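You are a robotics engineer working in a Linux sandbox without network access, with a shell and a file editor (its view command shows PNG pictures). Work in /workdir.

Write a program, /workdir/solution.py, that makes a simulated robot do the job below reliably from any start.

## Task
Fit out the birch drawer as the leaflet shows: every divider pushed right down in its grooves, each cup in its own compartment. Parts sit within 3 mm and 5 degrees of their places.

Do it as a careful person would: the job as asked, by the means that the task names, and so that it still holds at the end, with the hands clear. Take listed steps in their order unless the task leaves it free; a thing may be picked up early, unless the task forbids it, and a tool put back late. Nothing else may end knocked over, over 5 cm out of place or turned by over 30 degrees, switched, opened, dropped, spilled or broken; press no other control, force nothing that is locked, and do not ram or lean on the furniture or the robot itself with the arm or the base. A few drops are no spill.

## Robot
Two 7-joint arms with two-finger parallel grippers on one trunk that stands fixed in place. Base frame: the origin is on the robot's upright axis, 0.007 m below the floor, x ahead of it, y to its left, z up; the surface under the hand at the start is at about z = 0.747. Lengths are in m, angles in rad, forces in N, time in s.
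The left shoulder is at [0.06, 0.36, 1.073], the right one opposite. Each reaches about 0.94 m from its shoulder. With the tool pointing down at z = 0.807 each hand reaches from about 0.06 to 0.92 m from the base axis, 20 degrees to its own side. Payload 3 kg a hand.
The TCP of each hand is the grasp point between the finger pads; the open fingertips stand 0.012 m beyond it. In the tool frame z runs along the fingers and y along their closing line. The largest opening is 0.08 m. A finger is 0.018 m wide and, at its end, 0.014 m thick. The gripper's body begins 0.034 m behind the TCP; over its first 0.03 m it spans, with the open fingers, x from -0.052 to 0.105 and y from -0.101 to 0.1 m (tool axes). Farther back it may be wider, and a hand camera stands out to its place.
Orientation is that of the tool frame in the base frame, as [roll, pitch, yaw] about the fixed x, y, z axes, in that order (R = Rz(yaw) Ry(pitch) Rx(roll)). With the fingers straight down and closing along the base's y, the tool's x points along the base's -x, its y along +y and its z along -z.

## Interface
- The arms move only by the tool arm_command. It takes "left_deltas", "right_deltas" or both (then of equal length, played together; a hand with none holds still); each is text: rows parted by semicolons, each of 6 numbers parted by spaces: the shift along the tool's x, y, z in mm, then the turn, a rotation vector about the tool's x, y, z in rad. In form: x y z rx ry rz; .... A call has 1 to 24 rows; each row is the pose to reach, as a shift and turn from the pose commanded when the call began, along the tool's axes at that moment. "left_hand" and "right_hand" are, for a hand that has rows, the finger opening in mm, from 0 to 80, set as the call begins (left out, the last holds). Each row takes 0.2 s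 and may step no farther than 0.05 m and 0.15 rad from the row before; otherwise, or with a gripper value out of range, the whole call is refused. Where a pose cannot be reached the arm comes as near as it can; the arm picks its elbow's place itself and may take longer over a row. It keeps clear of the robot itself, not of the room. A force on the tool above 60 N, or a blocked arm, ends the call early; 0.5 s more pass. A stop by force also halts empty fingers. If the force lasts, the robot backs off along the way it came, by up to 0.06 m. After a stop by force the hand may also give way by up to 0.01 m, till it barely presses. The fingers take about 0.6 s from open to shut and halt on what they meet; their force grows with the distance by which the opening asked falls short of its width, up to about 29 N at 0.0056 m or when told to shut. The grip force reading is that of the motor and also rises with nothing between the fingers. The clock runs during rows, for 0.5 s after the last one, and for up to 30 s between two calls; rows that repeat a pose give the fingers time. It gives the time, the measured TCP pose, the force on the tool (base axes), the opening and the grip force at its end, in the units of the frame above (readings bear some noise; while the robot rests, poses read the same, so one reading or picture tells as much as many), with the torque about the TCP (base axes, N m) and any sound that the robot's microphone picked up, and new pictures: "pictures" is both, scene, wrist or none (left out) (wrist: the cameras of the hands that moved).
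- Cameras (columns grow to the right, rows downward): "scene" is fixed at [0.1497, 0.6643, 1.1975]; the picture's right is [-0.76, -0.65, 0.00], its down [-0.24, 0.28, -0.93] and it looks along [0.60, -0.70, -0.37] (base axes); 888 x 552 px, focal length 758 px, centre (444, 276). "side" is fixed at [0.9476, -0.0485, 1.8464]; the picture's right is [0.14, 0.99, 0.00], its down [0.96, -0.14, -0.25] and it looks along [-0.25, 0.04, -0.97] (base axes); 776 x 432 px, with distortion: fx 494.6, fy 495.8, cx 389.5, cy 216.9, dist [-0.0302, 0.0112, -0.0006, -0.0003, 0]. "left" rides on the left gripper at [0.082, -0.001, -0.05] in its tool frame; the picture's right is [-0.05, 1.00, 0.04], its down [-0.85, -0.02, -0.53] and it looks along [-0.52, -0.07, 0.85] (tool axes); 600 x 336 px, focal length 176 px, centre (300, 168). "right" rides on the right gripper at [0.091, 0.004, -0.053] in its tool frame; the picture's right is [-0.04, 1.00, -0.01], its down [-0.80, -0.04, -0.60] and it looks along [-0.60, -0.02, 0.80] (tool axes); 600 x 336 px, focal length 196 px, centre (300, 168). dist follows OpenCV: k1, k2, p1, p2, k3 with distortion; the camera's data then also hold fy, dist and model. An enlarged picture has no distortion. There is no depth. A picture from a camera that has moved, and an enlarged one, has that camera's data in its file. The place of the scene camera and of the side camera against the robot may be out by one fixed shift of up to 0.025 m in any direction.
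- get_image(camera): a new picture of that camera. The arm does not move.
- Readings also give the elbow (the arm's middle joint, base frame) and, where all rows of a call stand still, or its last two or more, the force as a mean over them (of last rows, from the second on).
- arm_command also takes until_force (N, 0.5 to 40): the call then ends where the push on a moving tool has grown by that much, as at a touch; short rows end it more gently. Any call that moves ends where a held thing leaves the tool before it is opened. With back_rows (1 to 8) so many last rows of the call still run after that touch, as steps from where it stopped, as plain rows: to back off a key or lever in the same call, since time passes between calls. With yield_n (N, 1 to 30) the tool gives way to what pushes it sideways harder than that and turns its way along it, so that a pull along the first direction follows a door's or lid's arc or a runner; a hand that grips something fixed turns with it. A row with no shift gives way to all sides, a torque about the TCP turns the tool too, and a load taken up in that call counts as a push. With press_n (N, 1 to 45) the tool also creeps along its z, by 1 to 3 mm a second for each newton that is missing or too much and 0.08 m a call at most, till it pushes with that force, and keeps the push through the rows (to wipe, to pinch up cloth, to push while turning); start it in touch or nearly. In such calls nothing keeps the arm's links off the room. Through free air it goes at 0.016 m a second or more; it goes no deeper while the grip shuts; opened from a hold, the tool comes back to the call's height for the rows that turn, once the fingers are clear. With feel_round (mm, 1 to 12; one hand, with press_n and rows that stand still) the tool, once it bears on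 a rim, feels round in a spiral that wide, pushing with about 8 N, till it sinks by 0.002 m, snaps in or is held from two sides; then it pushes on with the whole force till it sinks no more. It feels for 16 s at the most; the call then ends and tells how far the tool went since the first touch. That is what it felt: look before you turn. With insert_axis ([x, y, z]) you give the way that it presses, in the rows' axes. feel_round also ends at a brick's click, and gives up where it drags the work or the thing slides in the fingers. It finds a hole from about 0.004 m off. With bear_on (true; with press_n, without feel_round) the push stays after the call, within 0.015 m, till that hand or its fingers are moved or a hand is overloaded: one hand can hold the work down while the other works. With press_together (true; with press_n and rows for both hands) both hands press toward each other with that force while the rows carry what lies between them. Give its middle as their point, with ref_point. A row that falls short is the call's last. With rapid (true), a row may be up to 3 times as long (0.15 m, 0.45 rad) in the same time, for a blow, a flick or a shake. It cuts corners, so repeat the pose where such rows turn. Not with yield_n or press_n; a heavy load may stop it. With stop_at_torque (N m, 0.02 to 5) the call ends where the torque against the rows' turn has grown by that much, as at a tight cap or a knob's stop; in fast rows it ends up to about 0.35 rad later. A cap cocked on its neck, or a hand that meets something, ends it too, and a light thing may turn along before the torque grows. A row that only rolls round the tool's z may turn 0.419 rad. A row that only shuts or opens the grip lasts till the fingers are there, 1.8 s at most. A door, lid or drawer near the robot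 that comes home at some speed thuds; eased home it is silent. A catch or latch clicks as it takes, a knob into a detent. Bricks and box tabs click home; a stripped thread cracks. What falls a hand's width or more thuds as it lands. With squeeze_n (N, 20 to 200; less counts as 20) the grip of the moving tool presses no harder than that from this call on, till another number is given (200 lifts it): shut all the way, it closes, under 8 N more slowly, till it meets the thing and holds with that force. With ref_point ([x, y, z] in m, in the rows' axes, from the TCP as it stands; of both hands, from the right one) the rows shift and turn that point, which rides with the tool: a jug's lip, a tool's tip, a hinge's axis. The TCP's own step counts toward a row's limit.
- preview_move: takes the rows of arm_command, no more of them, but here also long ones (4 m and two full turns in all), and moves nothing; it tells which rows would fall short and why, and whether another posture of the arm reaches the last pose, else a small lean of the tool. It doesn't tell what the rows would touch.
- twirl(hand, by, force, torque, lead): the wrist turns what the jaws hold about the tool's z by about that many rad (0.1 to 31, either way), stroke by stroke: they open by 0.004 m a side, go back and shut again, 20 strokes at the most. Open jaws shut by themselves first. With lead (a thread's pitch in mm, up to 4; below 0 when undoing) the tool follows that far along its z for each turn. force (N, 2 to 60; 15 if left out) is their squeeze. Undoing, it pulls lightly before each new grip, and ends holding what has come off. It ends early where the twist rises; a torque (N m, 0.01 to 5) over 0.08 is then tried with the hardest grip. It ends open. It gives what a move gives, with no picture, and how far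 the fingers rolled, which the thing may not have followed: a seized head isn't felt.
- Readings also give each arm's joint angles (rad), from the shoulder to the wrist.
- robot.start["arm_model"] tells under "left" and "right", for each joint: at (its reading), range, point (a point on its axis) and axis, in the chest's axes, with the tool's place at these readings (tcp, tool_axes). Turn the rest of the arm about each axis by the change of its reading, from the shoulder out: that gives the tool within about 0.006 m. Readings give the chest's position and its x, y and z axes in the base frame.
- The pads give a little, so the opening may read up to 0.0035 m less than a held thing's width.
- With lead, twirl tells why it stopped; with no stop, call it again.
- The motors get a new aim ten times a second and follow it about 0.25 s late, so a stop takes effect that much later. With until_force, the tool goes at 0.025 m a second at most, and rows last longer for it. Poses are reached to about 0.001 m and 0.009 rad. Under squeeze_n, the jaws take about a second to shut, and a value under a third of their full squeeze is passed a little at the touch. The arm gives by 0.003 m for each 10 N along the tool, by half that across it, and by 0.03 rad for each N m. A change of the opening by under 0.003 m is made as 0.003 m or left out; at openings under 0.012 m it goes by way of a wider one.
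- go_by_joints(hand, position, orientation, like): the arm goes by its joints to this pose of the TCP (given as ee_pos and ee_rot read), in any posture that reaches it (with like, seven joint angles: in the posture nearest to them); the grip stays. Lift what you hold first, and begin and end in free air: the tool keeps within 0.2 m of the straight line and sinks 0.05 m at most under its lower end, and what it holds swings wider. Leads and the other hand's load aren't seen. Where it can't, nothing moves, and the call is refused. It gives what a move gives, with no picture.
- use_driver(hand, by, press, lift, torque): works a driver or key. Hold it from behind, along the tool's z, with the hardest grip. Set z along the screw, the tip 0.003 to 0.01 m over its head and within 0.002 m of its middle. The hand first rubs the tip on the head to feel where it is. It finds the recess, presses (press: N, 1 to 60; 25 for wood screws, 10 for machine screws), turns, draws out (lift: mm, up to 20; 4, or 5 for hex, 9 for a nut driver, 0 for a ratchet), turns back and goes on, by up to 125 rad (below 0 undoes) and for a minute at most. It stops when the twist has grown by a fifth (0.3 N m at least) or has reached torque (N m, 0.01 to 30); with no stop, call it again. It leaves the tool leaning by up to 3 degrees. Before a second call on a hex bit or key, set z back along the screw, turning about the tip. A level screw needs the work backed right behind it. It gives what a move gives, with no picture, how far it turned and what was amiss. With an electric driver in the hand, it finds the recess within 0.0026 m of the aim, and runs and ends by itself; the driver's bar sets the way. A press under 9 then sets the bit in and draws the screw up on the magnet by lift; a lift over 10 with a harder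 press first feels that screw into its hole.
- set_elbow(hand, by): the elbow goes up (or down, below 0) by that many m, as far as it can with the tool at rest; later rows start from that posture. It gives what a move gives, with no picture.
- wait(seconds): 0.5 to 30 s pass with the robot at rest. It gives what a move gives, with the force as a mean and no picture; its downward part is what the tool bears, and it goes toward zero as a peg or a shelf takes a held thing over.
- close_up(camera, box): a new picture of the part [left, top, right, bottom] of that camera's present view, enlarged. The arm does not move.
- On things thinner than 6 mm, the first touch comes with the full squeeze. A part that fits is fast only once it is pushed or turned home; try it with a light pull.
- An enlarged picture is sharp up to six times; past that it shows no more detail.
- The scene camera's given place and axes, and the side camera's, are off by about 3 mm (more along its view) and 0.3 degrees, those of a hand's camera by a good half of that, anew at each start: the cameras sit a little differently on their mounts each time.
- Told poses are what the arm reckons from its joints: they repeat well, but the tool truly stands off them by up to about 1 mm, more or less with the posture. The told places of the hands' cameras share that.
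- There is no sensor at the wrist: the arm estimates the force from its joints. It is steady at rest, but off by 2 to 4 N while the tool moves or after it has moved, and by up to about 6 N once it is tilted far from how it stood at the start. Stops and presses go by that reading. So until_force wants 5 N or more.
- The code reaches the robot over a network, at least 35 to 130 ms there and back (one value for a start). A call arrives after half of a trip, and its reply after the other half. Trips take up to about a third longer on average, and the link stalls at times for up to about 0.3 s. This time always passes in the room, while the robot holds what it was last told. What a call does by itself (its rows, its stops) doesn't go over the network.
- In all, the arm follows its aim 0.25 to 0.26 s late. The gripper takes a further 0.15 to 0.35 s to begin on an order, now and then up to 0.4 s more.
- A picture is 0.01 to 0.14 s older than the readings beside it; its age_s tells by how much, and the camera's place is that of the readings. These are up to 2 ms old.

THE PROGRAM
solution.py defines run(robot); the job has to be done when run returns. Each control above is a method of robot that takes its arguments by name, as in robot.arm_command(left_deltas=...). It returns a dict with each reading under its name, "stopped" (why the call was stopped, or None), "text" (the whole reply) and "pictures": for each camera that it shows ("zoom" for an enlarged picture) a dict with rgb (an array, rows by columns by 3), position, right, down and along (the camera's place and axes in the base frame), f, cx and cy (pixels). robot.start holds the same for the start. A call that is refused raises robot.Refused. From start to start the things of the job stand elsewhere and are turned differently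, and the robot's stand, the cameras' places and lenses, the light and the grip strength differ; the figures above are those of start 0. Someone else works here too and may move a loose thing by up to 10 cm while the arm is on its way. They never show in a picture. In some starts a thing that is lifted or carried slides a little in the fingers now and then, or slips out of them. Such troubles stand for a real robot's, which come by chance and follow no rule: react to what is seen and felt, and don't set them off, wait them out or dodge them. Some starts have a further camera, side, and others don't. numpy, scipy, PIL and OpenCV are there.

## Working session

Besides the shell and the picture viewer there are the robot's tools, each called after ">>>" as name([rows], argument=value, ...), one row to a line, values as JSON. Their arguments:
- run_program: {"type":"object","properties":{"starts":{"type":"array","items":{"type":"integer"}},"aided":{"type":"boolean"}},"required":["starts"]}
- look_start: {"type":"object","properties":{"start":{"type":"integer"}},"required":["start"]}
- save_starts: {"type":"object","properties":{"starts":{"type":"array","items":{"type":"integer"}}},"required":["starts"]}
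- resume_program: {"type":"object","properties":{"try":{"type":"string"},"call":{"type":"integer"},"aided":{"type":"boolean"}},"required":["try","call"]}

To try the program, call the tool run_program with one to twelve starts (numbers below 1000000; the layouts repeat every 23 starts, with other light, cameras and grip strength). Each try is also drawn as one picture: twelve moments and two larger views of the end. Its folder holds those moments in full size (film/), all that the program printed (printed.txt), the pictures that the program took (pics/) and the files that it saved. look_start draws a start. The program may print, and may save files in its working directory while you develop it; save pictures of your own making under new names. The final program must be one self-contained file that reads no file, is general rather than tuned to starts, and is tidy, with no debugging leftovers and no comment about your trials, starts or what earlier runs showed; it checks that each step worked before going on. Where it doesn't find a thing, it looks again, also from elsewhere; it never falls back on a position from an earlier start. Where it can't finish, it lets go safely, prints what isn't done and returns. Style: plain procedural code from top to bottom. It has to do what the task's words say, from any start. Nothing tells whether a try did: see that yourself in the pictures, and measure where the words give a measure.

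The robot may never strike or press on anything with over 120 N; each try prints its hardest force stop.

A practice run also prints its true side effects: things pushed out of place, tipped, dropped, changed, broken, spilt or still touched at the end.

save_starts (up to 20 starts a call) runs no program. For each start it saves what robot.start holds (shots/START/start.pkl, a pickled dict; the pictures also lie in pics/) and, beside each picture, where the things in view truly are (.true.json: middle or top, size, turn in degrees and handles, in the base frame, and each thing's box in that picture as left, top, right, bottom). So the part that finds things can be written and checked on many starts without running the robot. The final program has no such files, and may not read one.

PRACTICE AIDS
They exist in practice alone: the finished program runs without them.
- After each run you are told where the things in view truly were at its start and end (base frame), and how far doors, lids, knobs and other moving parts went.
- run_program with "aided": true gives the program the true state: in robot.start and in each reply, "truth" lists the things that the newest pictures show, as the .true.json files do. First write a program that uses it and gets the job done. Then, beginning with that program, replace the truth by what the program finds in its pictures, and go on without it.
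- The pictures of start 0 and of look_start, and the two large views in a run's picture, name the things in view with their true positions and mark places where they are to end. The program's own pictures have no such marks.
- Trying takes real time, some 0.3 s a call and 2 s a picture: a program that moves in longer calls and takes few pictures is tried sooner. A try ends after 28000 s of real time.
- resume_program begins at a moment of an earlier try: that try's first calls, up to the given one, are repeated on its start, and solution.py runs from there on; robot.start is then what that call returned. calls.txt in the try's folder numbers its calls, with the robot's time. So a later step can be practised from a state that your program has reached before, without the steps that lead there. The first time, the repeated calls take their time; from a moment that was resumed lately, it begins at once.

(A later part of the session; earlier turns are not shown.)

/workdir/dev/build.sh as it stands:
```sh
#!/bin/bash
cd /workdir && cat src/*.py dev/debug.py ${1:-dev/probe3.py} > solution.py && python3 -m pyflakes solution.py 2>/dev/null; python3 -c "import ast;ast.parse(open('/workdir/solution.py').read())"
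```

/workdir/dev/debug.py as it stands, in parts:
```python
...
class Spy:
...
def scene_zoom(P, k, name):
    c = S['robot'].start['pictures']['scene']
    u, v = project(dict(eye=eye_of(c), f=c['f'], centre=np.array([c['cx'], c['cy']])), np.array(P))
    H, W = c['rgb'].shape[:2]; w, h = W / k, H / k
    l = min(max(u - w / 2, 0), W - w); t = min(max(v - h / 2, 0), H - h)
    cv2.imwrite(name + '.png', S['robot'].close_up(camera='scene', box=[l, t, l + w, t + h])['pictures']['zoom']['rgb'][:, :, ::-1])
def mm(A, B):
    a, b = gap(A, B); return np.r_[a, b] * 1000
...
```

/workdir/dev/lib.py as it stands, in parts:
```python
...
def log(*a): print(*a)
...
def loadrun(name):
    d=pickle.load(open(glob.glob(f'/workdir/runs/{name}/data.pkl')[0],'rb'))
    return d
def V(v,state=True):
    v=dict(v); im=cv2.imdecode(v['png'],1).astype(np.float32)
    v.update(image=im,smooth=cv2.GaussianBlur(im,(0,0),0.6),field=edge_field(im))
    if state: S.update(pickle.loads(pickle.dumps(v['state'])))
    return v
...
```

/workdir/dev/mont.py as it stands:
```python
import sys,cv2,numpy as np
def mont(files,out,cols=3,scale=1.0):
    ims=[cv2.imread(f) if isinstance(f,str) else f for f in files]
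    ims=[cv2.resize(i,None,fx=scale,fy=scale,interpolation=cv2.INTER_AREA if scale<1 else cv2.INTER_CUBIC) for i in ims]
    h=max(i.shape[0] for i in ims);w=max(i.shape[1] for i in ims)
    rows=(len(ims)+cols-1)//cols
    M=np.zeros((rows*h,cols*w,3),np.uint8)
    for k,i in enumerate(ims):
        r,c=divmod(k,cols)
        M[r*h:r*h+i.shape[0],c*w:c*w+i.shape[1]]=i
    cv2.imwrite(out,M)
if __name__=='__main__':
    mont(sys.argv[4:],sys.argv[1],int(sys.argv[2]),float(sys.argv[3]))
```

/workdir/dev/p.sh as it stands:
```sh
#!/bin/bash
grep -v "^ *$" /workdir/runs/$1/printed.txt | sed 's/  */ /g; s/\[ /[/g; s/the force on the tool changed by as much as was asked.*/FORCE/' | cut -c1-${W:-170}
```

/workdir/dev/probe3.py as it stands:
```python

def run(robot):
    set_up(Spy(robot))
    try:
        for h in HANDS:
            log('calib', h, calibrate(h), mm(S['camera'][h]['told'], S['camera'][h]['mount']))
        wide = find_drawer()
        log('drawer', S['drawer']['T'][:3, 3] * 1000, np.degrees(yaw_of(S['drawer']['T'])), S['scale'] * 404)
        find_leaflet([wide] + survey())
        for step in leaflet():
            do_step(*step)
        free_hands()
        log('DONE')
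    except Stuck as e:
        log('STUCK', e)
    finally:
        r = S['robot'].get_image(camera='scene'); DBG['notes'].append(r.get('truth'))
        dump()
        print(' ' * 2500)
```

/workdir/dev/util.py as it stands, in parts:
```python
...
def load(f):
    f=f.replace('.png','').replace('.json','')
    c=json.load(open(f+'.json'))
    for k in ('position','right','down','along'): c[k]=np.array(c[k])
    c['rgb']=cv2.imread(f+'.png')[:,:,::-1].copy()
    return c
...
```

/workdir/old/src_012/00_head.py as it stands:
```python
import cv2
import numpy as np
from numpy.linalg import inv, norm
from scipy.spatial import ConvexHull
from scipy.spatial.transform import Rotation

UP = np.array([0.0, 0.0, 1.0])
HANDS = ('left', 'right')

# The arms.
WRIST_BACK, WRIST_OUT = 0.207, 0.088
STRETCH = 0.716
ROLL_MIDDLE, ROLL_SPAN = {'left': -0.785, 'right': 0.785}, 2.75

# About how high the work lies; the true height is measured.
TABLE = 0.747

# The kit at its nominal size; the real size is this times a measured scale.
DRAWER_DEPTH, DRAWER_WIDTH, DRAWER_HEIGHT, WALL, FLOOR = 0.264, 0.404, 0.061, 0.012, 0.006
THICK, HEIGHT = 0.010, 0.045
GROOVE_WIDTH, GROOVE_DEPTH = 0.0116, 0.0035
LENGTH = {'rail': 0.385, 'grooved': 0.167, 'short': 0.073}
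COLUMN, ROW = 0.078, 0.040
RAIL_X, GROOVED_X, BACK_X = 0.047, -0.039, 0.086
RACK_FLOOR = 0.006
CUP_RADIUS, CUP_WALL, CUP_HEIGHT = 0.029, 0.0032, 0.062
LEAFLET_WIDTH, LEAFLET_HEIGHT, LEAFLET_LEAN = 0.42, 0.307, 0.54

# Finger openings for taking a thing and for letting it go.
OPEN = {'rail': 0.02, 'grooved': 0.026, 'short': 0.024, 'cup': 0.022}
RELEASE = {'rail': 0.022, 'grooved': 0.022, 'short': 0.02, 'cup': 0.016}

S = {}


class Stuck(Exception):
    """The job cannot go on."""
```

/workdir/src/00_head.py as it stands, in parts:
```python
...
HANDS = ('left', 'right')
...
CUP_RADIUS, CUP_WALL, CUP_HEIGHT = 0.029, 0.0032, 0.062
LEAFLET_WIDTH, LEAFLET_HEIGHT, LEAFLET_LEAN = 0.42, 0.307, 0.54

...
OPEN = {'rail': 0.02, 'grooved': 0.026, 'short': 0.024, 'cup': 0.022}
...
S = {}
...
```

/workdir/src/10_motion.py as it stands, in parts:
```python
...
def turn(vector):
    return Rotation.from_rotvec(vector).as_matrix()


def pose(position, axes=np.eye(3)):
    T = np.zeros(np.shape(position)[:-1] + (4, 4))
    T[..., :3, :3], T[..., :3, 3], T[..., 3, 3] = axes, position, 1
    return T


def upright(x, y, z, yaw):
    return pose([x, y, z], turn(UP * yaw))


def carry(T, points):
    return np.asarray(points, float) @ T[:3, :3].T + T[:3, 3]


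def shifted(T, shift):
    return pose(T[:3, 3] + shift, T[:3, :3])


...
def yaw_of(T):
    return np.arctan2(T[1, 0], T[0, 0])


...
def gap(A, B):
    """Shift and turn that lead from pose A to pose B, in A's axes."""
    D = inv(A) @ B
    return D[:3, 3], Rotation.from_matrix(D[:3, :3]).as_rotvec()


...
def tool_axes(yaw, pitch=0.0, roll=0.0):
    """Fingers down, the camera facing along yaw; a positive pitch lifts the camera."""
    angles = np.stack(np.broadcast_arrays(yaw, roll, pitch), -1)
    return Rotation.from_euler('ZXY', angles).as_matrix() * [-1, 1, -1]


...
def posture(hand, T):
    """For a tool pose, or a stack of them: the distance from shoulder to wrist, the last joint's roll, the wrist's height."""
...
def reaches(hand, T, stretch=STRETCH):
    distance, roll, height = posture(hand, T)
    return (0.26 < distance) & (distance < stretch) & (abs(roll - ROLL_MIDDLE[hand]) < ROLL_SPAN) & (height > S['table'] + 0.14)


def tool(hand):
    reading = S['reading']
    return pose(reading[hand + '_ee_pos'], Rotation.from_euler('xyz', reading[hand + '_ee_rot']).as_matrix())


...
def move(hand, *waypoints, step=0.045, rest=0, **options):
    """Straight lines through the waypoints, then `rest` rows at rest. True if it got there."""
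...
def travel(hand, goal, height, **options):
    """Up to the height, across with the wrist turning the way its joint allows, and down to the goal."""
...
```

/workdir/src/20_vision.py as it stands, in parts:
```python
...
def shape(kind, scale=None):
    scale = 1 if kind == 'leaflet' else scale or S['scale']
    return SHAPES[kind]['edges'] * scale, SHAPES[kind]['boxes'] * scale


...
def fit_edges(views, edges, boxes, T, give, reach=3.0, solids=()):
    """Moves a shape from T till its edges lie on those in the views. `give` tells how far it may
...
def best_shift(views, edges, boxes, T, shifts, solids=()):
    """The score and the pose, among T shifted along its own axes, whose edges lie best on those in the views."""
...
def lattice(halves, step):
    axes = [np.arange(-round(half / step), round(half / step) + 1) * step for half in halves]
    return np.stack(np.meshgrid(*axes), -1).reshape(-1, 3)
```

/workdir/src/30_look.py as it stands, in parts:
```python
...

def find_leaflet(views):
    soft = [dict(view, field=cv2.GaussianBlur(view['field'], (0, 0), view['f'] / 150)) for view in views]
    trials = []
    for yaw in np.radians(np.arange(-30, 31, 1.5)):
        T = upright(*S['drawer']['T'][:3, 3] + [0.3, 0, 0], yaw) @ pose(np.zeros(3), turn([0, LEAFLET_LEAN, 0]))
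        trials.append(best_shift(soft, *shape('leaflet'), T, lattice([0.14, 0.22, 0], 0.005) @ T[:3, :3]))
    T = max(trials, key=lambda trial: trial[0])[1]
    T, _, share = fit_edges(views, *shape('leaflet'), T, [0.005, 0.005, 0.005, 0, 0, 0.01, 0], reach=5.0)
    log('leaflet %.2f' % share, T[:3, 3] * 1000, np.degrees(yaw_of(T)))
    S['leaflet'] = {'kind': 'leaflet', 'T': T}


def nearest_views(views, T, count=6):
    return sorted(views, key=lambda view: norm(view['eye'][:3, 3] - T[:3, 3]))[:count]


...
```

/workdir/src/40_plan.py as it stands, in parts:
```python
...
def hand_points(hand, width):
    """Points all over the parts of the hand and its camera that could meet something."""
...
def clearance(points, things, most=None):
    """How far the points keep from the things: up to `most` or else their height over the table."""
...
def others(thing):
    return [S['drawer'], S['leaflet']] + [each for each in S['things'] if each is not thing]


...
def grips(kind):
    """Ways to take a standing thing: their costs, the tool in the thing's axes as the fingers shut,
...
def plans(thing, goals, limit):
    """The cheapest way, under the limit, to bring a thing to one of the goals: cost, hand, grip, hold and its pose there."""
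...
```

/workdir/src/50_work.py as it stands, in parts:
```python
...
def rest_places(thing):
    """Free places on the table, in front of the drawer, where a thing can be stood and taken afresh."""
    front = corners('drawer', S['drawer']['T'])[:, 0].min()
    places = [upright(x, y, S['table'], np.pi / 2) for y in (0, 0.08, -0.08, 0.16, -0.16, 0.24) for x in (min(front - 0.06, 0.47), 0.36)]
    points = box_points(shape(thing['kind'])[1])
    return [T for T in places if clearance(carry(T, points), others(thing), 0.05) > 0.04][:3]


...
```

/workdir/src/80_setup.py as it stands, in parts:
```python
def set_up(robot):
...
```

>>> run_program(starts=[47,49,57], aided=true)

```text
start 47: the program ran to its end; ended at 790 s after 365 calls; force stops 0; side effects: none; picture: runs/016_start47/film.png
truly, at the start (base frame, m): birch drawer middle [0.692, -0.081, 0.772], turned -101.0 degrees; long drawer rail middle [0.9, -0.135, 0.77], turned 90.0 degrees; grooved divider middle [0.757, 0.333, 0.77], turned 165.0 degrees; grooved divider middle [0.745, 0.286, 0.77], turned 165.0 degrees; grooved divider middle [0.732, 0.239, 0.77], turned 165.0 degrees; grooved divider middle [0.719, 0.193, 0.77], turned 165.0 degrees; short divider middle [0.538, -0.353, 0.77], turned -100.0 degrees; short divider middle [0.585, -0.344, 0.77], turned -101.0 degrees; short divider middle [0.63, -0.353, 0.77], turned -101.0 degrees; short divider middle [0.674, -0.362, 0.77], turned -101.0 degrees; short divider middle [0.718, -0.371, 0.77], turned -101.0 degrees; short divider middle [0.759, -0.392, 0.77], turned -101.0 degrees; short divider middle [0.807, -0.388, 0.77], turned -101.0 degrees; white organizer cup middle [0.885, -0.509, 0.773], turned -124.0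 degrees; blue organizer cup middle [0.756, -0.498, 0.773], turned -47.0 degrees; red organizer cup middle [0.639, -0.481, 0.773], turned -141.0 degrees
truly, at the end (base frame, m): birch drawer middle [0.658, -0.066, 0.772], turned -101.0 degrees; long drawer rail middle [0.708, -0.075, 0.77], turned 79.0 degrees; grooved divider middle [0.594, -0.181, 0.77], turned 169.0 degrees; grooved divider middle [0.61, -0.099, 0.77], turned 169.0 degrees; grooved divider middle [0.626, -0.016, 0.77], turned 169.0 degrees; grooved divider middle [0.642, 0.066, 0.77], turned 169.0 degrees; short divider middle [0.774, 0.04, 0.77], turned 169.0 degrees; short divider middle [0.758, -0.042, 0.77], turned 169.0 degrees; short divider middle [0.74, -0.125, 0.77], turned 169.0 degrees; short divider middle [0.65, 0.107, 0.77], turned -100.0 degrees; short divider middle [0.677, 0.018, 0.77], turned -101.0 degrees; short divider middle [0.56, -0.131, 0.77], turned -101.0 degrees; short divider middle [0.585, -0.222, 0.77], turned -102.0 degrees; white organizer cup middle [0.781, 0.081, 0.779], turned -55.0 degrees; blue organizer cup middle [0.766, -0.002, 0.779], turned 47.0 degrees; red organizer cup middle [0.749, -0.085, 0.779], turned -105.0 degrees

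start 49: the program ran to its end; ended at 280 s after 123 calls; force stops 0; side effects: none; picture: runs/016_start49/film.png
truly, at the start (base frame, m): birch drawer middle [0.667, -0.055, 0.765], turned 89.0 degrees; long drawer rail middle [0.86, 0.047, 0.763], turned 93.0 degrees; grooved divider middle [0.653, 0.315, 0.763], turned 178.0 degrees; grooved divider middle [0.652, 0.272, 0.763], turned 178.0 degrees; grooved divider middle [0.65, 0.228, 0.763], turned 178.0 degrees; grooved divider middle [0.649, 0.185, 0.763], turned 178.0 degrees; short divider middle [0.531, -0.316, 0.763], turned -92.0 degrees; short divider middle [0.573, -0.31, 0.763], turned -92.0 degrees; short divider middle [0.614, -0.303, 0.763], turned -92.0 degrees; short divider middle [0.654, -0.313, 0.763], turned -92.0 degrees; short divider middle [0.694, -0.315, 0.763], turned -92.0 degrees; short divider middle [0.735, -0.322, 0.763], turned -91.0 degrees; short divider middle [0.775, -0.318, 0.763], turned -92.0 degrees; white organizer cup middle [0.765, -0.447, 0.766], turned -123.0 degrees; blue organizer cup middle [0.891, -0.329, 0.766], turned 24.0 degrees; red organizer cup middle [0.604, -0.437, 0.766], turned -91.0 degrees
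truly, at the end (base frame, m): birch drawer middle [0.667, -0.055, 0.765], turned 89.0 degrees; long drawer rail middle [0.515, -0.022, 0.741], turned 89.0 degrees; grooved divider middle [0.653, 0.315, 0.763], turned 178.0 degrees; grooved divider middle [0.652, 0.272, 0.763], turned 178.0 degrees; grooved divider middle [0.65, 0.228, 0.763], turned 178.0 degrees; grooved divider middle [0.649, 0.185, 0.763], turned 178.0 degrees; short divider middle [0.531, -0.316, 0.763], turned -92.0 degrees; short divider middle [0.573, -0.31, 0.763], turned -92.0 degrees; short divider middle [0.614, -0.303, 0.763], turned -92.0 degrees; short divider middle [0.654, -0.313, 0.763], turned -92.0 degrees; short divider middle [0.694, -0.315, 0.763], turned -92.0 degrees; short divider middle [0.735, -0.322, 0.763], turned -91.0 degrees; short divider middle [0.775, -0.318, 0.763], turned -92.0 degrees; white organizer cup middle [0.765, -0.447, 0.766], turned -123.0 degrees; blue organizer cup middle [0.891, -0.329, 0.766], turned 24.0 degrees; red organizer cup middle [0.604, -0.437, 0.766], turned -91.0 degrees

start 57: the program ran to its end; ended at 784 s after 320 calls; force stops 0; side effects: none; picture: runs/016_start57/film.png
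truly, at the start (base frame, m): birch drawer middle [0.706, 0.026, 0.779], turned -96.0 degrees; long drawer rail middle [0.913, 0.08, 0.777], turned 77.0 degrees; grooved divider middle [0.693, 0.471, 0.777], turned 173.0 degrees; grooved divider middle [0.687, 0.424, 0.777], turned 173.0 degrees; grooved divider middle [0.681, 0.376, 0.777], turned 173.0 degrees; grooved divider middle [0.675, 0.329, 0.777], turned 173.0 degrees; short divider middle [0.579, -0.249, 0.777], turned -95.0 degrees; short divider middle [0.622, -0.256, 0.777], turned -94.0 degrees; short divider middle [0.668, -0.257, 0.777], turned -95.0 degrees; short divider middle [0.712, -0.261, 0.777], turned -95.0 degrees; short divider middle [0.757, -0.265, 0.777], turned -95.0 degrees; short divider middle [0.801, -0.28, 0.777], turned -96.0 degrees; short divider middle [0.846, -0.273, 0.777], turned -95.0 degrees; white organizer cup middle [0.868, -0.378, 0.78], turned -92.0 degrees; blue organizer cup middle [0.712, -0.382, 0.78], turned -167.0 degrees; red organizer cup middle [0.632, -0.348, 0.78], turned -102.0 degrees
truly, at the end (base frame, m): birch drawer middle [0.668, 0.037, 0.779], turned -97.0 degrees; long drawer rail middle [0.913, 0.08, 0.777], turned 77.0 degrees; grooved divider middle [0.693, 0.471, 0.777], turned 173.0 degrees; grooved divider middle [0.687, 0.424, 0.777], turned 173.0 degrees; grooved divider middle [0.681, 0.376, 0.777], turned 173.0 degrees; grooved divider middle [0.675, 0.329, 0.777], turned 173.0 degrees; short divider middle [0.579, -0.249, 0.777], turned -95.0 degrees; short divider middle [0.622, -0.256, 0.777], turned -94.0 degrees; short divider middle [0.668, -0.257, 0.777], turned -95.0 degrees; short divider middle [0.712, -0.261, 0.777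], turned -95.0 degrees; short divider middle [0.757, -0.265, 0.777], turned -95.0 degrees; short divider middle [0.801, -0.28, 0.777], turned -96.0 degrees; short divider middle [0.846, -0.273, 0.777], turned -95.0 degrees; white organizer cup middle [0.868, -0.378, 0.78], turned -92.0 degrees; blue organizer cup middle [0.712, -0.382, 0.78], turned -167.0 degrees; red organizer cup middle [0.632, -0.348, 0.78], turned -102.0 degrees
```

```bash
cd /workdir && W=130 dev/p.sh 016_start47 | grep -E "proud|pressed|MISSED|SETBACK|again|pull|relay|cup off|follow|DONE" | tr '\n' ';' ; echo; echo; W=170 dev/p.sh 016_start49 | grep -v "found [gsc]" | tail -n +3; echo; W=170 dev/p.sh 016_start57 | grep -v "found [gsc]" | sed -n 3,16p
```

```text
[37] follow [0.58 0.19 0. 0. 0. -1.25] 0.80;[37] pull;[51] follow [-39.25 5.97 -0.08 -0.46 1.13 -4.89] 0.89;[51] rail relay right cost 8.8 [-62.55 0. 38.53] pitch -0.00 roll 0.35;[81] pressed [-0.32 -0.8 -1.4 -0.59 -0. 1.34];[84] proud [0.73 0.37];[104] pressed [-1.67 -0.13 11.58 1.59 -0. -0. ];[106] proud [-0.18 -0.28];[125] pressed [-1.6 -0.16 4.38 -0.41 -2. -2.6 ];[127] proud [0.46 -0.22];[146] pressed [-0.9 -0.59 14.66 1.59 -0. -1. ];[148] proud [0.39 0.33];[167] pressed [-0.69 -0.97 8.79 0.41 3. -0. ];[169] proud [0.17 -0.05];[189] pressed [-0.99 1.42 -0.4 2.02 -1. 2.08];[191] proud [-0.09 -0.06];[210] pressed [-2.63 1.75 -1.97 -3.59 -2. 0.18];[212] proud [0.2 -0.43];[231] pressed [-1.44 0.09 -1.49 1.59 -2. -0.13];[233] proud [-0.11 -0.28];[252] pressed [-1.01 -0.8 -1.5 1.59 -0. -3.56];[254] proud [-0.1 -0.46];[273] pressed [-1.11 -0.62 2.25 5.59 -0. -0.77];[275] proud [0.23 0.23];[294] pressed [-0.24 -1.15 1.23 -0.59 2. 1.97];[296] proud [-0.2 -0.21];[315] pressed [-0.06 -0.93 1.74 3.59 -2. 0.69];[317] proud [-0.07 0.01];[332] cup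 off [0.94 -0.29];[347] cup off [1.07 -0.8 ];[362] cup off [-0.17 -1.25];[364] DONE;

[9] drawer [666.52 -55.42 734.48] 179.05566854653787 390.6618100702585
[37] follow [0.14 -0.28 0. 0. -0. 1.47] 0.67
[37] found rail 0.80 [859.86 46.66 740.28] 93 [0.14 0.34]
[37] leaflet 0.87 [952.67 -33.31 737.23] -5.380013050185894
[37] rail relay left cost 7.6 [56.09 0. 38.51] pitch -0.10 roll 0.20
[39] relocate rail [-0.75 -0.44 -0. -0. -0. -1.9 ] 0.86
[41] shut 0.009 64.0
[45] down [0.05 0. -0.61 -1.22 3. 3.78]
[47] rail direct left cost 0.4 [0. 0. 33.51] pitch -0.00 roll 0.00
[49] relocate rail [1.18 -0.17 -0. -0. 0. -2.46] 0.93
[51] shut 0.0096 64.1
[53] REPLY stopped in row 8 (left hand): the held thing left the tool; the commanded pose is now the measured one heard: thud | stopped in row 8 (left hand): the held thi
rail: the arm could not go on; looking again.
[54] SETBACK [('long drawer rail', [0.515, -0.022, 0.741], 89.0, 90)]
[84] follow [-0.13 -1.27 -0. 0. -0. 0.02] 0.66
[122] follow [-0.21 -0.05 -0. 0. -0. 0.65] 0.75
[122] STUCK not all parts were found

[9] drawer [706.09 26.26 745.99] -6.2719821887961515 431.58113402505563
[37] follow [-0.47 0.15 -0. 0. 0. -1.92] 0.80
[37] found rail 0.82 [913.57 80.09 752.4 ] 77 [-0.57 -0.09]
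[37] leaflet 0.60 [970.31 66.85 747.98] -8.082652551264196
[37] pull
[39] drawer [0.36 0.33 -0.02 2.45 1.64 1.49] 0.97
[49] follow [-39.64 6.18 -0.06 -2.44 -1.64 -6.49] 0.88
rail: there is no way to take the rail; looking again.
[50] SETBACK [('birch drawer', [0.668, 0.037, 0.779], -97.0, 0)]
[79] follow [0.2 -0.01 0. 0. 0. -0.61] 0.79
[79] found rail 0.85 [913.95 80.07 752.4 ] 77 [-0.95 -0.07]
rail: there is no way to take the rail; looking again.
[80] SETBACK [('birch drawer', [0.668, 0.037, 0.779], -97.0, 0)]
[109] follow [-0.1 -0.05 -0. 0. 0. 0.28] 0.79
```

```bash
cd /workdir && cat > dev/t25.py <<'E'
exec(open('/workdir/dev/lib.py').read())
d=loadrun('016_start57'); S.update(d['state'])
c=[t for t in S['things'] if t['kind']=='rail'][0]
print([T[:2,3] for T in rest_places(c)])
costs,G,H=grips('rail'); st=c['T']@G
for hand in HANDS:
    ok=np.nonzero(reaches(hand,st))[0]; res=[]
    for i in ok[np.argsort(costs[ok])][:1500]:
        w=OPEN['rail']+0.025*norm(gap(G[i],H[i])[1]); p=carry(st[i],hand_points(hand,w))
        res.append((clearance(p,[S['drawer']]),clearance(p,[S['leaflet']]),clearance(p,others(c)),costs[i],*G[i][[0,2],3],np.arcsin(H[i][2,0]),norm(gap(G[i],H[i])[1]),*posture(hand,st[i])[:2]))
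    res=np.array(res); print(hand); print(res[np.argsort(-res[:,2])[:5]])
E
python3 dev/t25.py; cat > dev/t21.py <<'E'
exec(open('/workdir/dev/lib.py').read())
for f in sorted(glob.glob('/workdir/runs/01[26]*/data.pkl')):
    d=pickle.load(open(f,'rb'))
    wide=[V(v) for v in d['views'] if v['by']=='find_drawer'][:1]
    sv=[V(v) for v in [v for v in d['views'] if v['by'] in ('survey_views','look_down')][:13]]
    t0=time.time(); views=wide+sv
    soft=[dict(v,field=cv2.GaussianBlur(v['field'],(0,0),v['f']/150)) for v in views]
    trials=[]
    for yaw in np.radians(np.arange(-30,31,1.5)):
        T=upright(*S['drawer']['T'][:3,3]+[0.3,0,0.002],yaw)@pose(np.zeros(3),turn([0,np.pi/6,0]))
        trials.append(best_shift(soft,*shape('leaflet'),T,lattice([0.14,0.22,0],0.005)@T[:3,:3]))
    trials.sort(key=lambda t:-t[0]); out=[]
    for sc,T in trials[:5]:
        for k in range(2): T,g,sh=fit_edges(views,*shape('leaflet'),T,[0.01]*3+[0,0.01,0.03,0],reach=6)
        out.append((sh,T))
    sh,T=max(out,key=lambda o:o[0])
    print(f[-17:-9],np.array([o[0] for o in out]).round(2),T[:3,3]-[0,0,S['table']],np.degrees(Rotation.from_matrix(T[:3,:3]).as_euler('xyz')).round(1),'%.0fs'%(time.time()-t0))
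E
python3 dev/t21.py
```

```text
[array([0.4422, 0.    ]), array([0.36, 0.  ]), array([0.4422, 0.08  ])]
left
[[ 0.002   0.002   0.002  22.425   0.1688  0.0471  0.1     0.8     0.7153  1.203 ]
 [ 0.002   0.002   0.002  22.225   0.1688  0.0471 -0.1     0.8     0.7153 -1.9386]
 [ 0.0014  0.0066  0.0014 21.475   0.1688  0.0471  0.1     0.75    0.7157 -1.5719]
 [ 0.0014  0.0066  0.0014 21.675   0.1688  0.0471 -0.1     0.75    0.7157  1.5697]
 [-0.0031  0.0004 -0.0031 21.525   0.1453  0.0471 -0.2     0.8     0.7146 -2.0512]]
right
[[ 0.0006  0.0177  0.0006 14.275  -0.1923  0.0471  0.6     0.05    0.7154 -1.8076]
 [-0.0003  0.0223 -0.0003 14.425  -0.1923  0.0471 -0.5     0.1     0.7131  1.2872]
 [-0.0003  0.0223 -0.0003 14.625  -0.1923  0.0471  0.5     0.1     0.7131 -1.8544]
 [-0.0014  0.028  -0.0014 14.975  -0.1923  0.0471  0.4     0.15    0.7112 -1.9088]
 [-0.0014  0.028  -0.0014 14.775  -0.1923  0.0471 -0.4     0.15    0.7112  1.2328]]
_start23 [0.95 0.71 0.6  0.56 0.58] [ 0.9173 -0.043   0.0044] [ 0.3 29.9 -0.9] 3s
_start24 [0.81 0.63 0.67 0.61 0.54] [ 0.955  -0.1512  0.0056] [ 0.  29.6 -7.5] 3s
_start25 [0.67 0.62 0.63 0.61 0.55] [ 0.9221 -0.1088  0.0067] [ 0.5 30.4  1. ] 3s
_start26 [0.97 0.73 0.71 0.7  0.68] [ 0.9504 -0.0343  0.0057] [-0.3 30.2 -5. ] 3s
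_start27 [0.81 0.72 0.65 0.65 0.69] [ 0.9314 -0.3076  0.0021] [ -0.6  33.1 -19.2] 2s
_start29 [0.96 0.93 0.56 0.8  0.58] [ 0.9278 -0.0634  0.0048] [-0.4 29.7 -8.2] 2s
_start34 [0.77 0.64 0.76 0.6  0.61] [0.9614 0.0569 0.0063] [ 0.4 29.9 -5.3] 3s
_start47 [0.77 0.7  0.66 0.52 0.51] [ 0.9552 -0.1508  0.0049] [ 0.1 29.7 -7.4] 3s
_start49 [0.92 0.86 0.81 0.55 0.62] [ 0.9532 -0.033   0.0021] [-0.6 28.5 -5.7] 3s
_start57 [0.79 0.63 0.7  0.6  0.58] [0.9619 0.057  0.006 ] [ 0.4 30.  -5.2] 3s
```

```bash
cd /workdir && python3 - <<'E'
p='src/30_look.py'; s=open(p).read()
a=s.index('def find_leaflet('); b=s.index('def nearest_views(')
s=s[:a]+'''def find_leaflet(views):
    soft = [dict(view, field=cv2.GaussianBlur(view['field'], (0, 0), view['f'] / 150)) for view in views]
    trials, fits = [], []
    for yaw in np.radians(np.arange(-30, 31, 1.5)):
        T = upright(*S['drawer']['T'][:3, 3] + [0.3, 0, LEAFLET_FOOT], yaw) @ pose(np.zeros(3), turn([0, LEAFLET_LEAN, 0]))
        trials.append(best_shift(soft, *shape('leaflet'), T, lattice([0.14, 0.22, 0], 0.004) @ T[:3, :3]))
    for _, T in sorted(trials, key=lambda trial: -trial[0])[:6]:
        for reach in (6.0, 4.0):
            T, _, share = fit_edges(views, *shape('leaflet'), T, [0.01, 0.01, 0.01, 0.02, 0, 0.02, 0], reach)
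        fits.append((share, T))
    S['leaflet'] = {'kind': 'leaflet', 'T': max(fits, key=lambda fit: fit[0])[1]}
    log('leaflet %.2f' % max(fit[0] for fit in fits), S['leaflet']['T'][:3, 3] * 1000, np.degrees(yaw_of(S['leaflet']['T'])))


'''+s[b:]
open(p,'w').write(s)
p='src/00_head.py'; s=open(p).read()
s=s.replace("LEAFLET_WIDTH, LEAFLET_HEIGHT, LEAFLET_LEAN = 0.42, 0.307, 0.54","LEAFLET_WIDTH, LEAFLET_HEIGHT, LEAFLET_FOOT, LEAFLET_LEAN = 0.42, 0.307, 0.005, np.pi / 6")
open(p,'w').write(s)
E
cat > dev/t25.py <<'E'
exec(open('/workdir/dev/lib.py').read())
d=loadrun('016_start57'); vs=[V(v) for v in d['views'][2:17]]; find_leaflet(vs); L=S['leaflet']; D=S['drawer']['T']; S.update(d['state']); S['leaflet']=L
c=[t for t in S['things'] if t['kind']=='rail'][0]
for dx in (0.04,0.06,0.08,0.1,0.12):
    S['drawer']['T']=shifted(D,-dx*D[:3,0]); t0=time.time()
    p=plans(c,rest_places(c),30)
    print(dx,len(rest_places(c)),p and (p[0],p[1],p[3][:3,3],np.arcsin(p[4][2,0]),norm(gap(p[3],p[4])[1])),time.time()-t0)
E
python3 dev/t25.py
```

```text
leaflet 0.78 [961.8464  56.7558 751.7406] -5.308667014610563
0.04 3 (np.float64(22.356146431178065), 'left', array([0.1688, 0.    , 0.0471]), np.float64(0.1), np.float64(0.75)) 2.2849693298339844
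0.06 3 (np.float64(19.904317362601777), 'left', array([0.1453, 0.    , 0.0431]), np.float64(-0.1), np.float64(0.75)) 1.782106876373291
0.08 3 (np.float64(13.434229834089102), 'right', array([-0.1688,  0.    ,  0.0381]), np.float64(-0.5999999999999999), np.float64(0.14999999999999997)) 0.1912543773651123
0.1 3 (np.float64(13.434421698510887), 'right', array([-0.1688,  0.    ,  0.0381]), np.float64(-0.5999999999999999), np.float64(0.14999999999999997)) 0.18974089622497559
0.12 3 (np.float64(13.697258537159584), 'left', array([0.0235, 0.    , 0.0431]), np.float64(-0.0), np.float64(0.75)) 0.192610502243042
```

```bash
cd /workdir && cat > dev/probe4.py <<'E'

def run(robot):
    set_up(Spy(robot))
    S['scale'] = 1
    for gamma, a, b in ((0.35, 0.75, 0.9), (0.35, 0.4, 0.4)):
        C = pose([0.55, 0, 0.98], turn([0, gamma, 0]))
        def A(d): return C @ pose([0, d, 0], turn([0, -np.pi / 2, 0]) @ tool_axes(np.pi / 2, a)) @ pose([0, 0, -0.005])
        def B(d): return C @ pose([0, -d, 0.015], tool_axes(-np.pi / 2, b))
        log(A(0)[:3, 2], B(0)[:3, 2], posture('left', A(0.02)), posture('right', B(0.02)))
        log(travel('right', B(0.2), 1.0, width=0.03), travel('left', A(0.023), 1.0, width=0.045), mm(A(0.023), tool('left')))
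        for d in (0.15, 0.1, 0.08, 0.06, 0.04, 0.03, 0.023, 0.01):
            ok = move('right', B(d), until_force=10)
            log(d, ok, mm(B(d), tool('right')))
            if not ok: break
        log(S['reading']['left_joint angles'], S['reading']['right_joint angles'])
        scene_zoom([0.55, 0, 0.98], 1.7, 'h%d' % (a * 100))
        move('right', B(0.2))
    print(' ' * 500)
E
dev/build.sh dev/probe4.py
```

```text
(no output)
```

>>> run_program(starts=[49], aided=true)

```text
start 49: the program ran to its end; ended at 47 s after 25 calls; force stops 0; side effects: none; picture: runs/017_start49/film.png
truly, at the start (base frame, m): birch drawer middle [0.667, -0.055, 0.765], turned 89.0 degrees; long drawer rail middle [0.86, 0.047, 0.763], turned 93.0 degrees; grooved divider middle [0.653, 0.315, 0.763], turned 178.0 degrees; grooved divider middle [0.652, 0.272, 0.763], turned 178.0 degrees; grooved divider middle [0.65, 0.228, 0.763], turned 178.0 degrees; grooved divider middle [0.649, 0.185, 0.763], turned 178.0 degrees; short divider middle [0.531, -0.316, 0.763], turned -92.0 degrees; short divider middle [0.573, -0.31, 0.763], turned -92.0 degrees; short divider middle [0.614, -0.303, 0.763], turned -92.0 degrees; short divider middle [0.654, -0.313, 0.763], turned -92.0 degrees; short divider middle [0.694, -0.315, 0.763], turned -92.0 degrees; short divider middle [0.735, -0.322, 0.763], turned -91.0 degrees; short divider middle [0.775, -0.318, 0.763], turned -92.0 degrees; white organizer cup middle [0.765, -0.447, 0.766], turned -123.0 degrees; blue organizer cup middle [0.891, -0.329, 0.766], turned 24.0 degrees; red organizer cup middle [0.604, -0.437, 0.766], turned -91.0 degrees
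truly, at the end (base frame, m): birch drawer middle [0.667, -0.055, 0.765], turned 89.0 degrees; long drawer rail middle [0.86, 0.047, 0.763], turned 93.0 degrees; grooved divider middle [0.653, 0.315, 0.763], turned 178.0 degrees; grooved divider middle [0.652, 0.272, 0.763], turned 178.0 degrees; grooved divider middle [0.65, 0.228, 0.763], turned 178.0 degrees; grooved divider middle [0.649, 0.185, 0.763], turned 178.0 degrees; short divider middle [0.531, -0.316, 0.763], turned -92.0 degrees; short divider middle [0.573, -0.31, 0.763], turned -92.0 degrees; short divider middle [0.614, -0.303, 0.763], turned -92.0 degrees; short divider middle [0.654, -0.313, 0.763], turned -92.0 degrees; short divider middle [0.694, -0.315, 0.763], turned -92.0 degrees; short divider middle [0.735, -0.322, 0.763], turned -91.0 degrees; short divider middle [0.775, -0.318, 0.763], turned -92.0 degrees; white organizer cup middle [0.765, -0.447, 0.766], turned -123.0 degrees; blue organizer cup middle [0.891, -0.329, 0.766], turned 24.0 degrees; red organizer cup middle [0.604, -0.437, 0.766], turned -91.0 degrees
8178564246))
[2] True True [-0.19 -0.18 -0.07  5.19 -1.31 -1.47]
[3] 0.15 True [ 0.61  0.45  0.15 -1.07  3.85 -1.54]
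[4] 0.1 True [-0.1  -0.3  -0.31 -1.59  3.17 -2.7 ]
[5] 0.08 True [-0.17 -0.27 -0.25 -0.33  3.51 -2.12]
[6] 0.06 True [-0.03  0.37 -0.1   0.26 -0.46  4.93]
[7] 0.04 True [-0.42 -0.41  0.21  1.73 -1.15  3.77]
[8] 0.03 True [ 0.31  0.12  0.65  1.73 -1.15  3.77]
[9] 0.023 True [-0.   -0.04  0.    2.26 -0.45  4.93]
[10] 0.01 True [-0.34  0.23  0.78 -1.59  3.17 -2.7 ]
[10] [0.651, 0.113, -0.087, 2.396, 2.813, 0.71, -1.119] [0.241, 0.274, 0.175, 2.053, 1.124, 1.035, 1.419]
[12] [ 0.87 -0.39 -0.32] [-0.32  0.39 -0.87] (np.float64(0.37831403725572604), np.float64(-3.727646029851396), np.float64(0.9914460327752617)) (np.float64(0.5412651418468837), np.float64(-2.189304848275516), np.float64(1.179110835622217))
[15] REPLY None left hand out of reach, approached as far as the arm can: row 14 (row 14: joint 2, 7 at its end (1 is at the shoulder); short by 0.002 m and 0.14 rad)
[15] True False [    4.28   -18.76    -6.41  -119.2     33.89 -2030.2 ]
[16] 0.15 True [ 0.18 -0.04  0.08  1.42 -5.28 -1.09]
[17] 0.1 True [-0.02  0.37  0.3   0.7  -4.59  0.64]
[18] 0.08 True [ 0.27 -0.56 -0.14  0.42 -5.27 -1.09]
[19] 0.06 True [-0.48 -0.11 -0.4   0.42 -5.27 -1.09]
[20] 0.04 True [-0.28  0.15  0.16  0.42 -5.27 -1.09]
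[21] 0.03 True [ -1.63   0.43  -1.8    5.42   6.86 -13.89]
[22] 0.023 True [ -3.33   0.32  -3.16  11.6   12.37 -27.05]
[23] REPLY stopped in row 1 (right hand): the force on the tool changed by as much as was asked (hand on the other arm); the commanded pose now lies on the row's line, as far along as the tool got stopped in row 1 (right hand): the force on the tool changed by as much as was asked (hand on the other arm); the commanded pose now lies on the row's line, as far along as the tool got
[23] 0.01 False [-11.54   0.57  -6.85  16.59  18.98 -34.67]
[23] [2.225, 1.731, -1.497, 2.461, 2.812, 0.874, -3.662] [0.302, 0.311, 0.166, 1.883, 0.539, 1.143, 1.796]
```

```bash
cd /workdir && python3 dev/mont.py dev/b1.png 2 0.9 runs/017_start49/h75.png runs/017_start49/h40.png; python3 -c "
import pickle; s=pickle.load(open('shots/49/start.pkl','rb')); m=s['arm_model']
for h in m:
    if h in ('left','right'): print(h,m[h]['range'],m[h]['at'],m[h]['axis'],m[h]['point'],m[h]['tcp'])"; head -c 400 runs/017_start49/printed.txt
```

```text
left [[-2.86234, 2.86234], [-1.72788, 1.72788], [-2.86234, 2.86234], [0.10472, 3.03687], [-2.86234, 2.86234], [-0.57596, 3.12414], [-3.64774, 2.07694]] [0.4873, -0.06964, 0.12514, 2.22041, 0.0103, 0.99065, 0.60598] [[0.0, 0.0, -1.0], [0.4682, 0.8836, 0.0], [0.0615, -0.0326, -0.9976], [0.5745, 0.8184, 0.0087], [-0.6871, 0.4765, 0.5485], [0.5699, 0.8217, 0.0], [0.0004, -0.0003, 1.0]] [[0.06, 0.36, 0.0], [0.06, 0.36, 0.0], [0.0406, 0.3703, 0.3152], [0.1079, 0.323, 0.3209], [0.4084, 0.1135, 0.1793], [0.4084, 0.1135, 0.1793], [0.4807, 0.0634, 0.0723]] [0.4807, 0.0634, -0.0277]
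right [[-2.86234, 2.86234], [-1.72788, 1.72788], [-2.86234, 2.86234], [0.10472, 3.03687], [-2.86234, 2.86234], [-0.57596, 3.12414], [-3.64774, 2.07694]] [0.03368, -0.21869, -0.00122, 2.35916, -0.00017, 1.00199, 0.03159] [[0.0, 0.0, 1.0], [-0.0336, 0.9994, 0.0], [-0.2168, -0.0073, 0.9762], [-0.0325, 0.9995, 0.0003], [0.8416, 0.0275, -0.5394], [-0.0325, 0.9995, 0.0002], [-0.0009, 0.0001, -1.0]] [[0.06, -0.36, 0.0], [0.06, -0.36, 0.0], [-0.0085, -0.3623, 0.3085], [0.072, -0.3597, 0.3264], [0.4396, -0.3477, 0.1887], [0.4396, -0.3477, 0.1887], [0.5275, -0.3448, 0.0816]] [0.5274, -0.3448, -0.0184]
[0] [ 0.69 -0.68 -0.25] [-0.21  0.78 -0.58] (np.float64(0.3812359133941785), np.float64(0.7494845711843877), np.float64(0.9919302217020587)) (np.float64(0.4814482298227248), np.float64(-2.0974794159615042), np.float64(1.1084988178564246))
[2] True True [-0.19 -0.18 -0.07  5.19 -1.31 -1.47]
[3] 0.15 True [ 0.61  0.45  0.15 -1.07  3.85 -1.54]
[4] 0.1 True [-0.1  -0.3  -0.31 -1.59  3.17 -2.7 ]
[5] 0.
```

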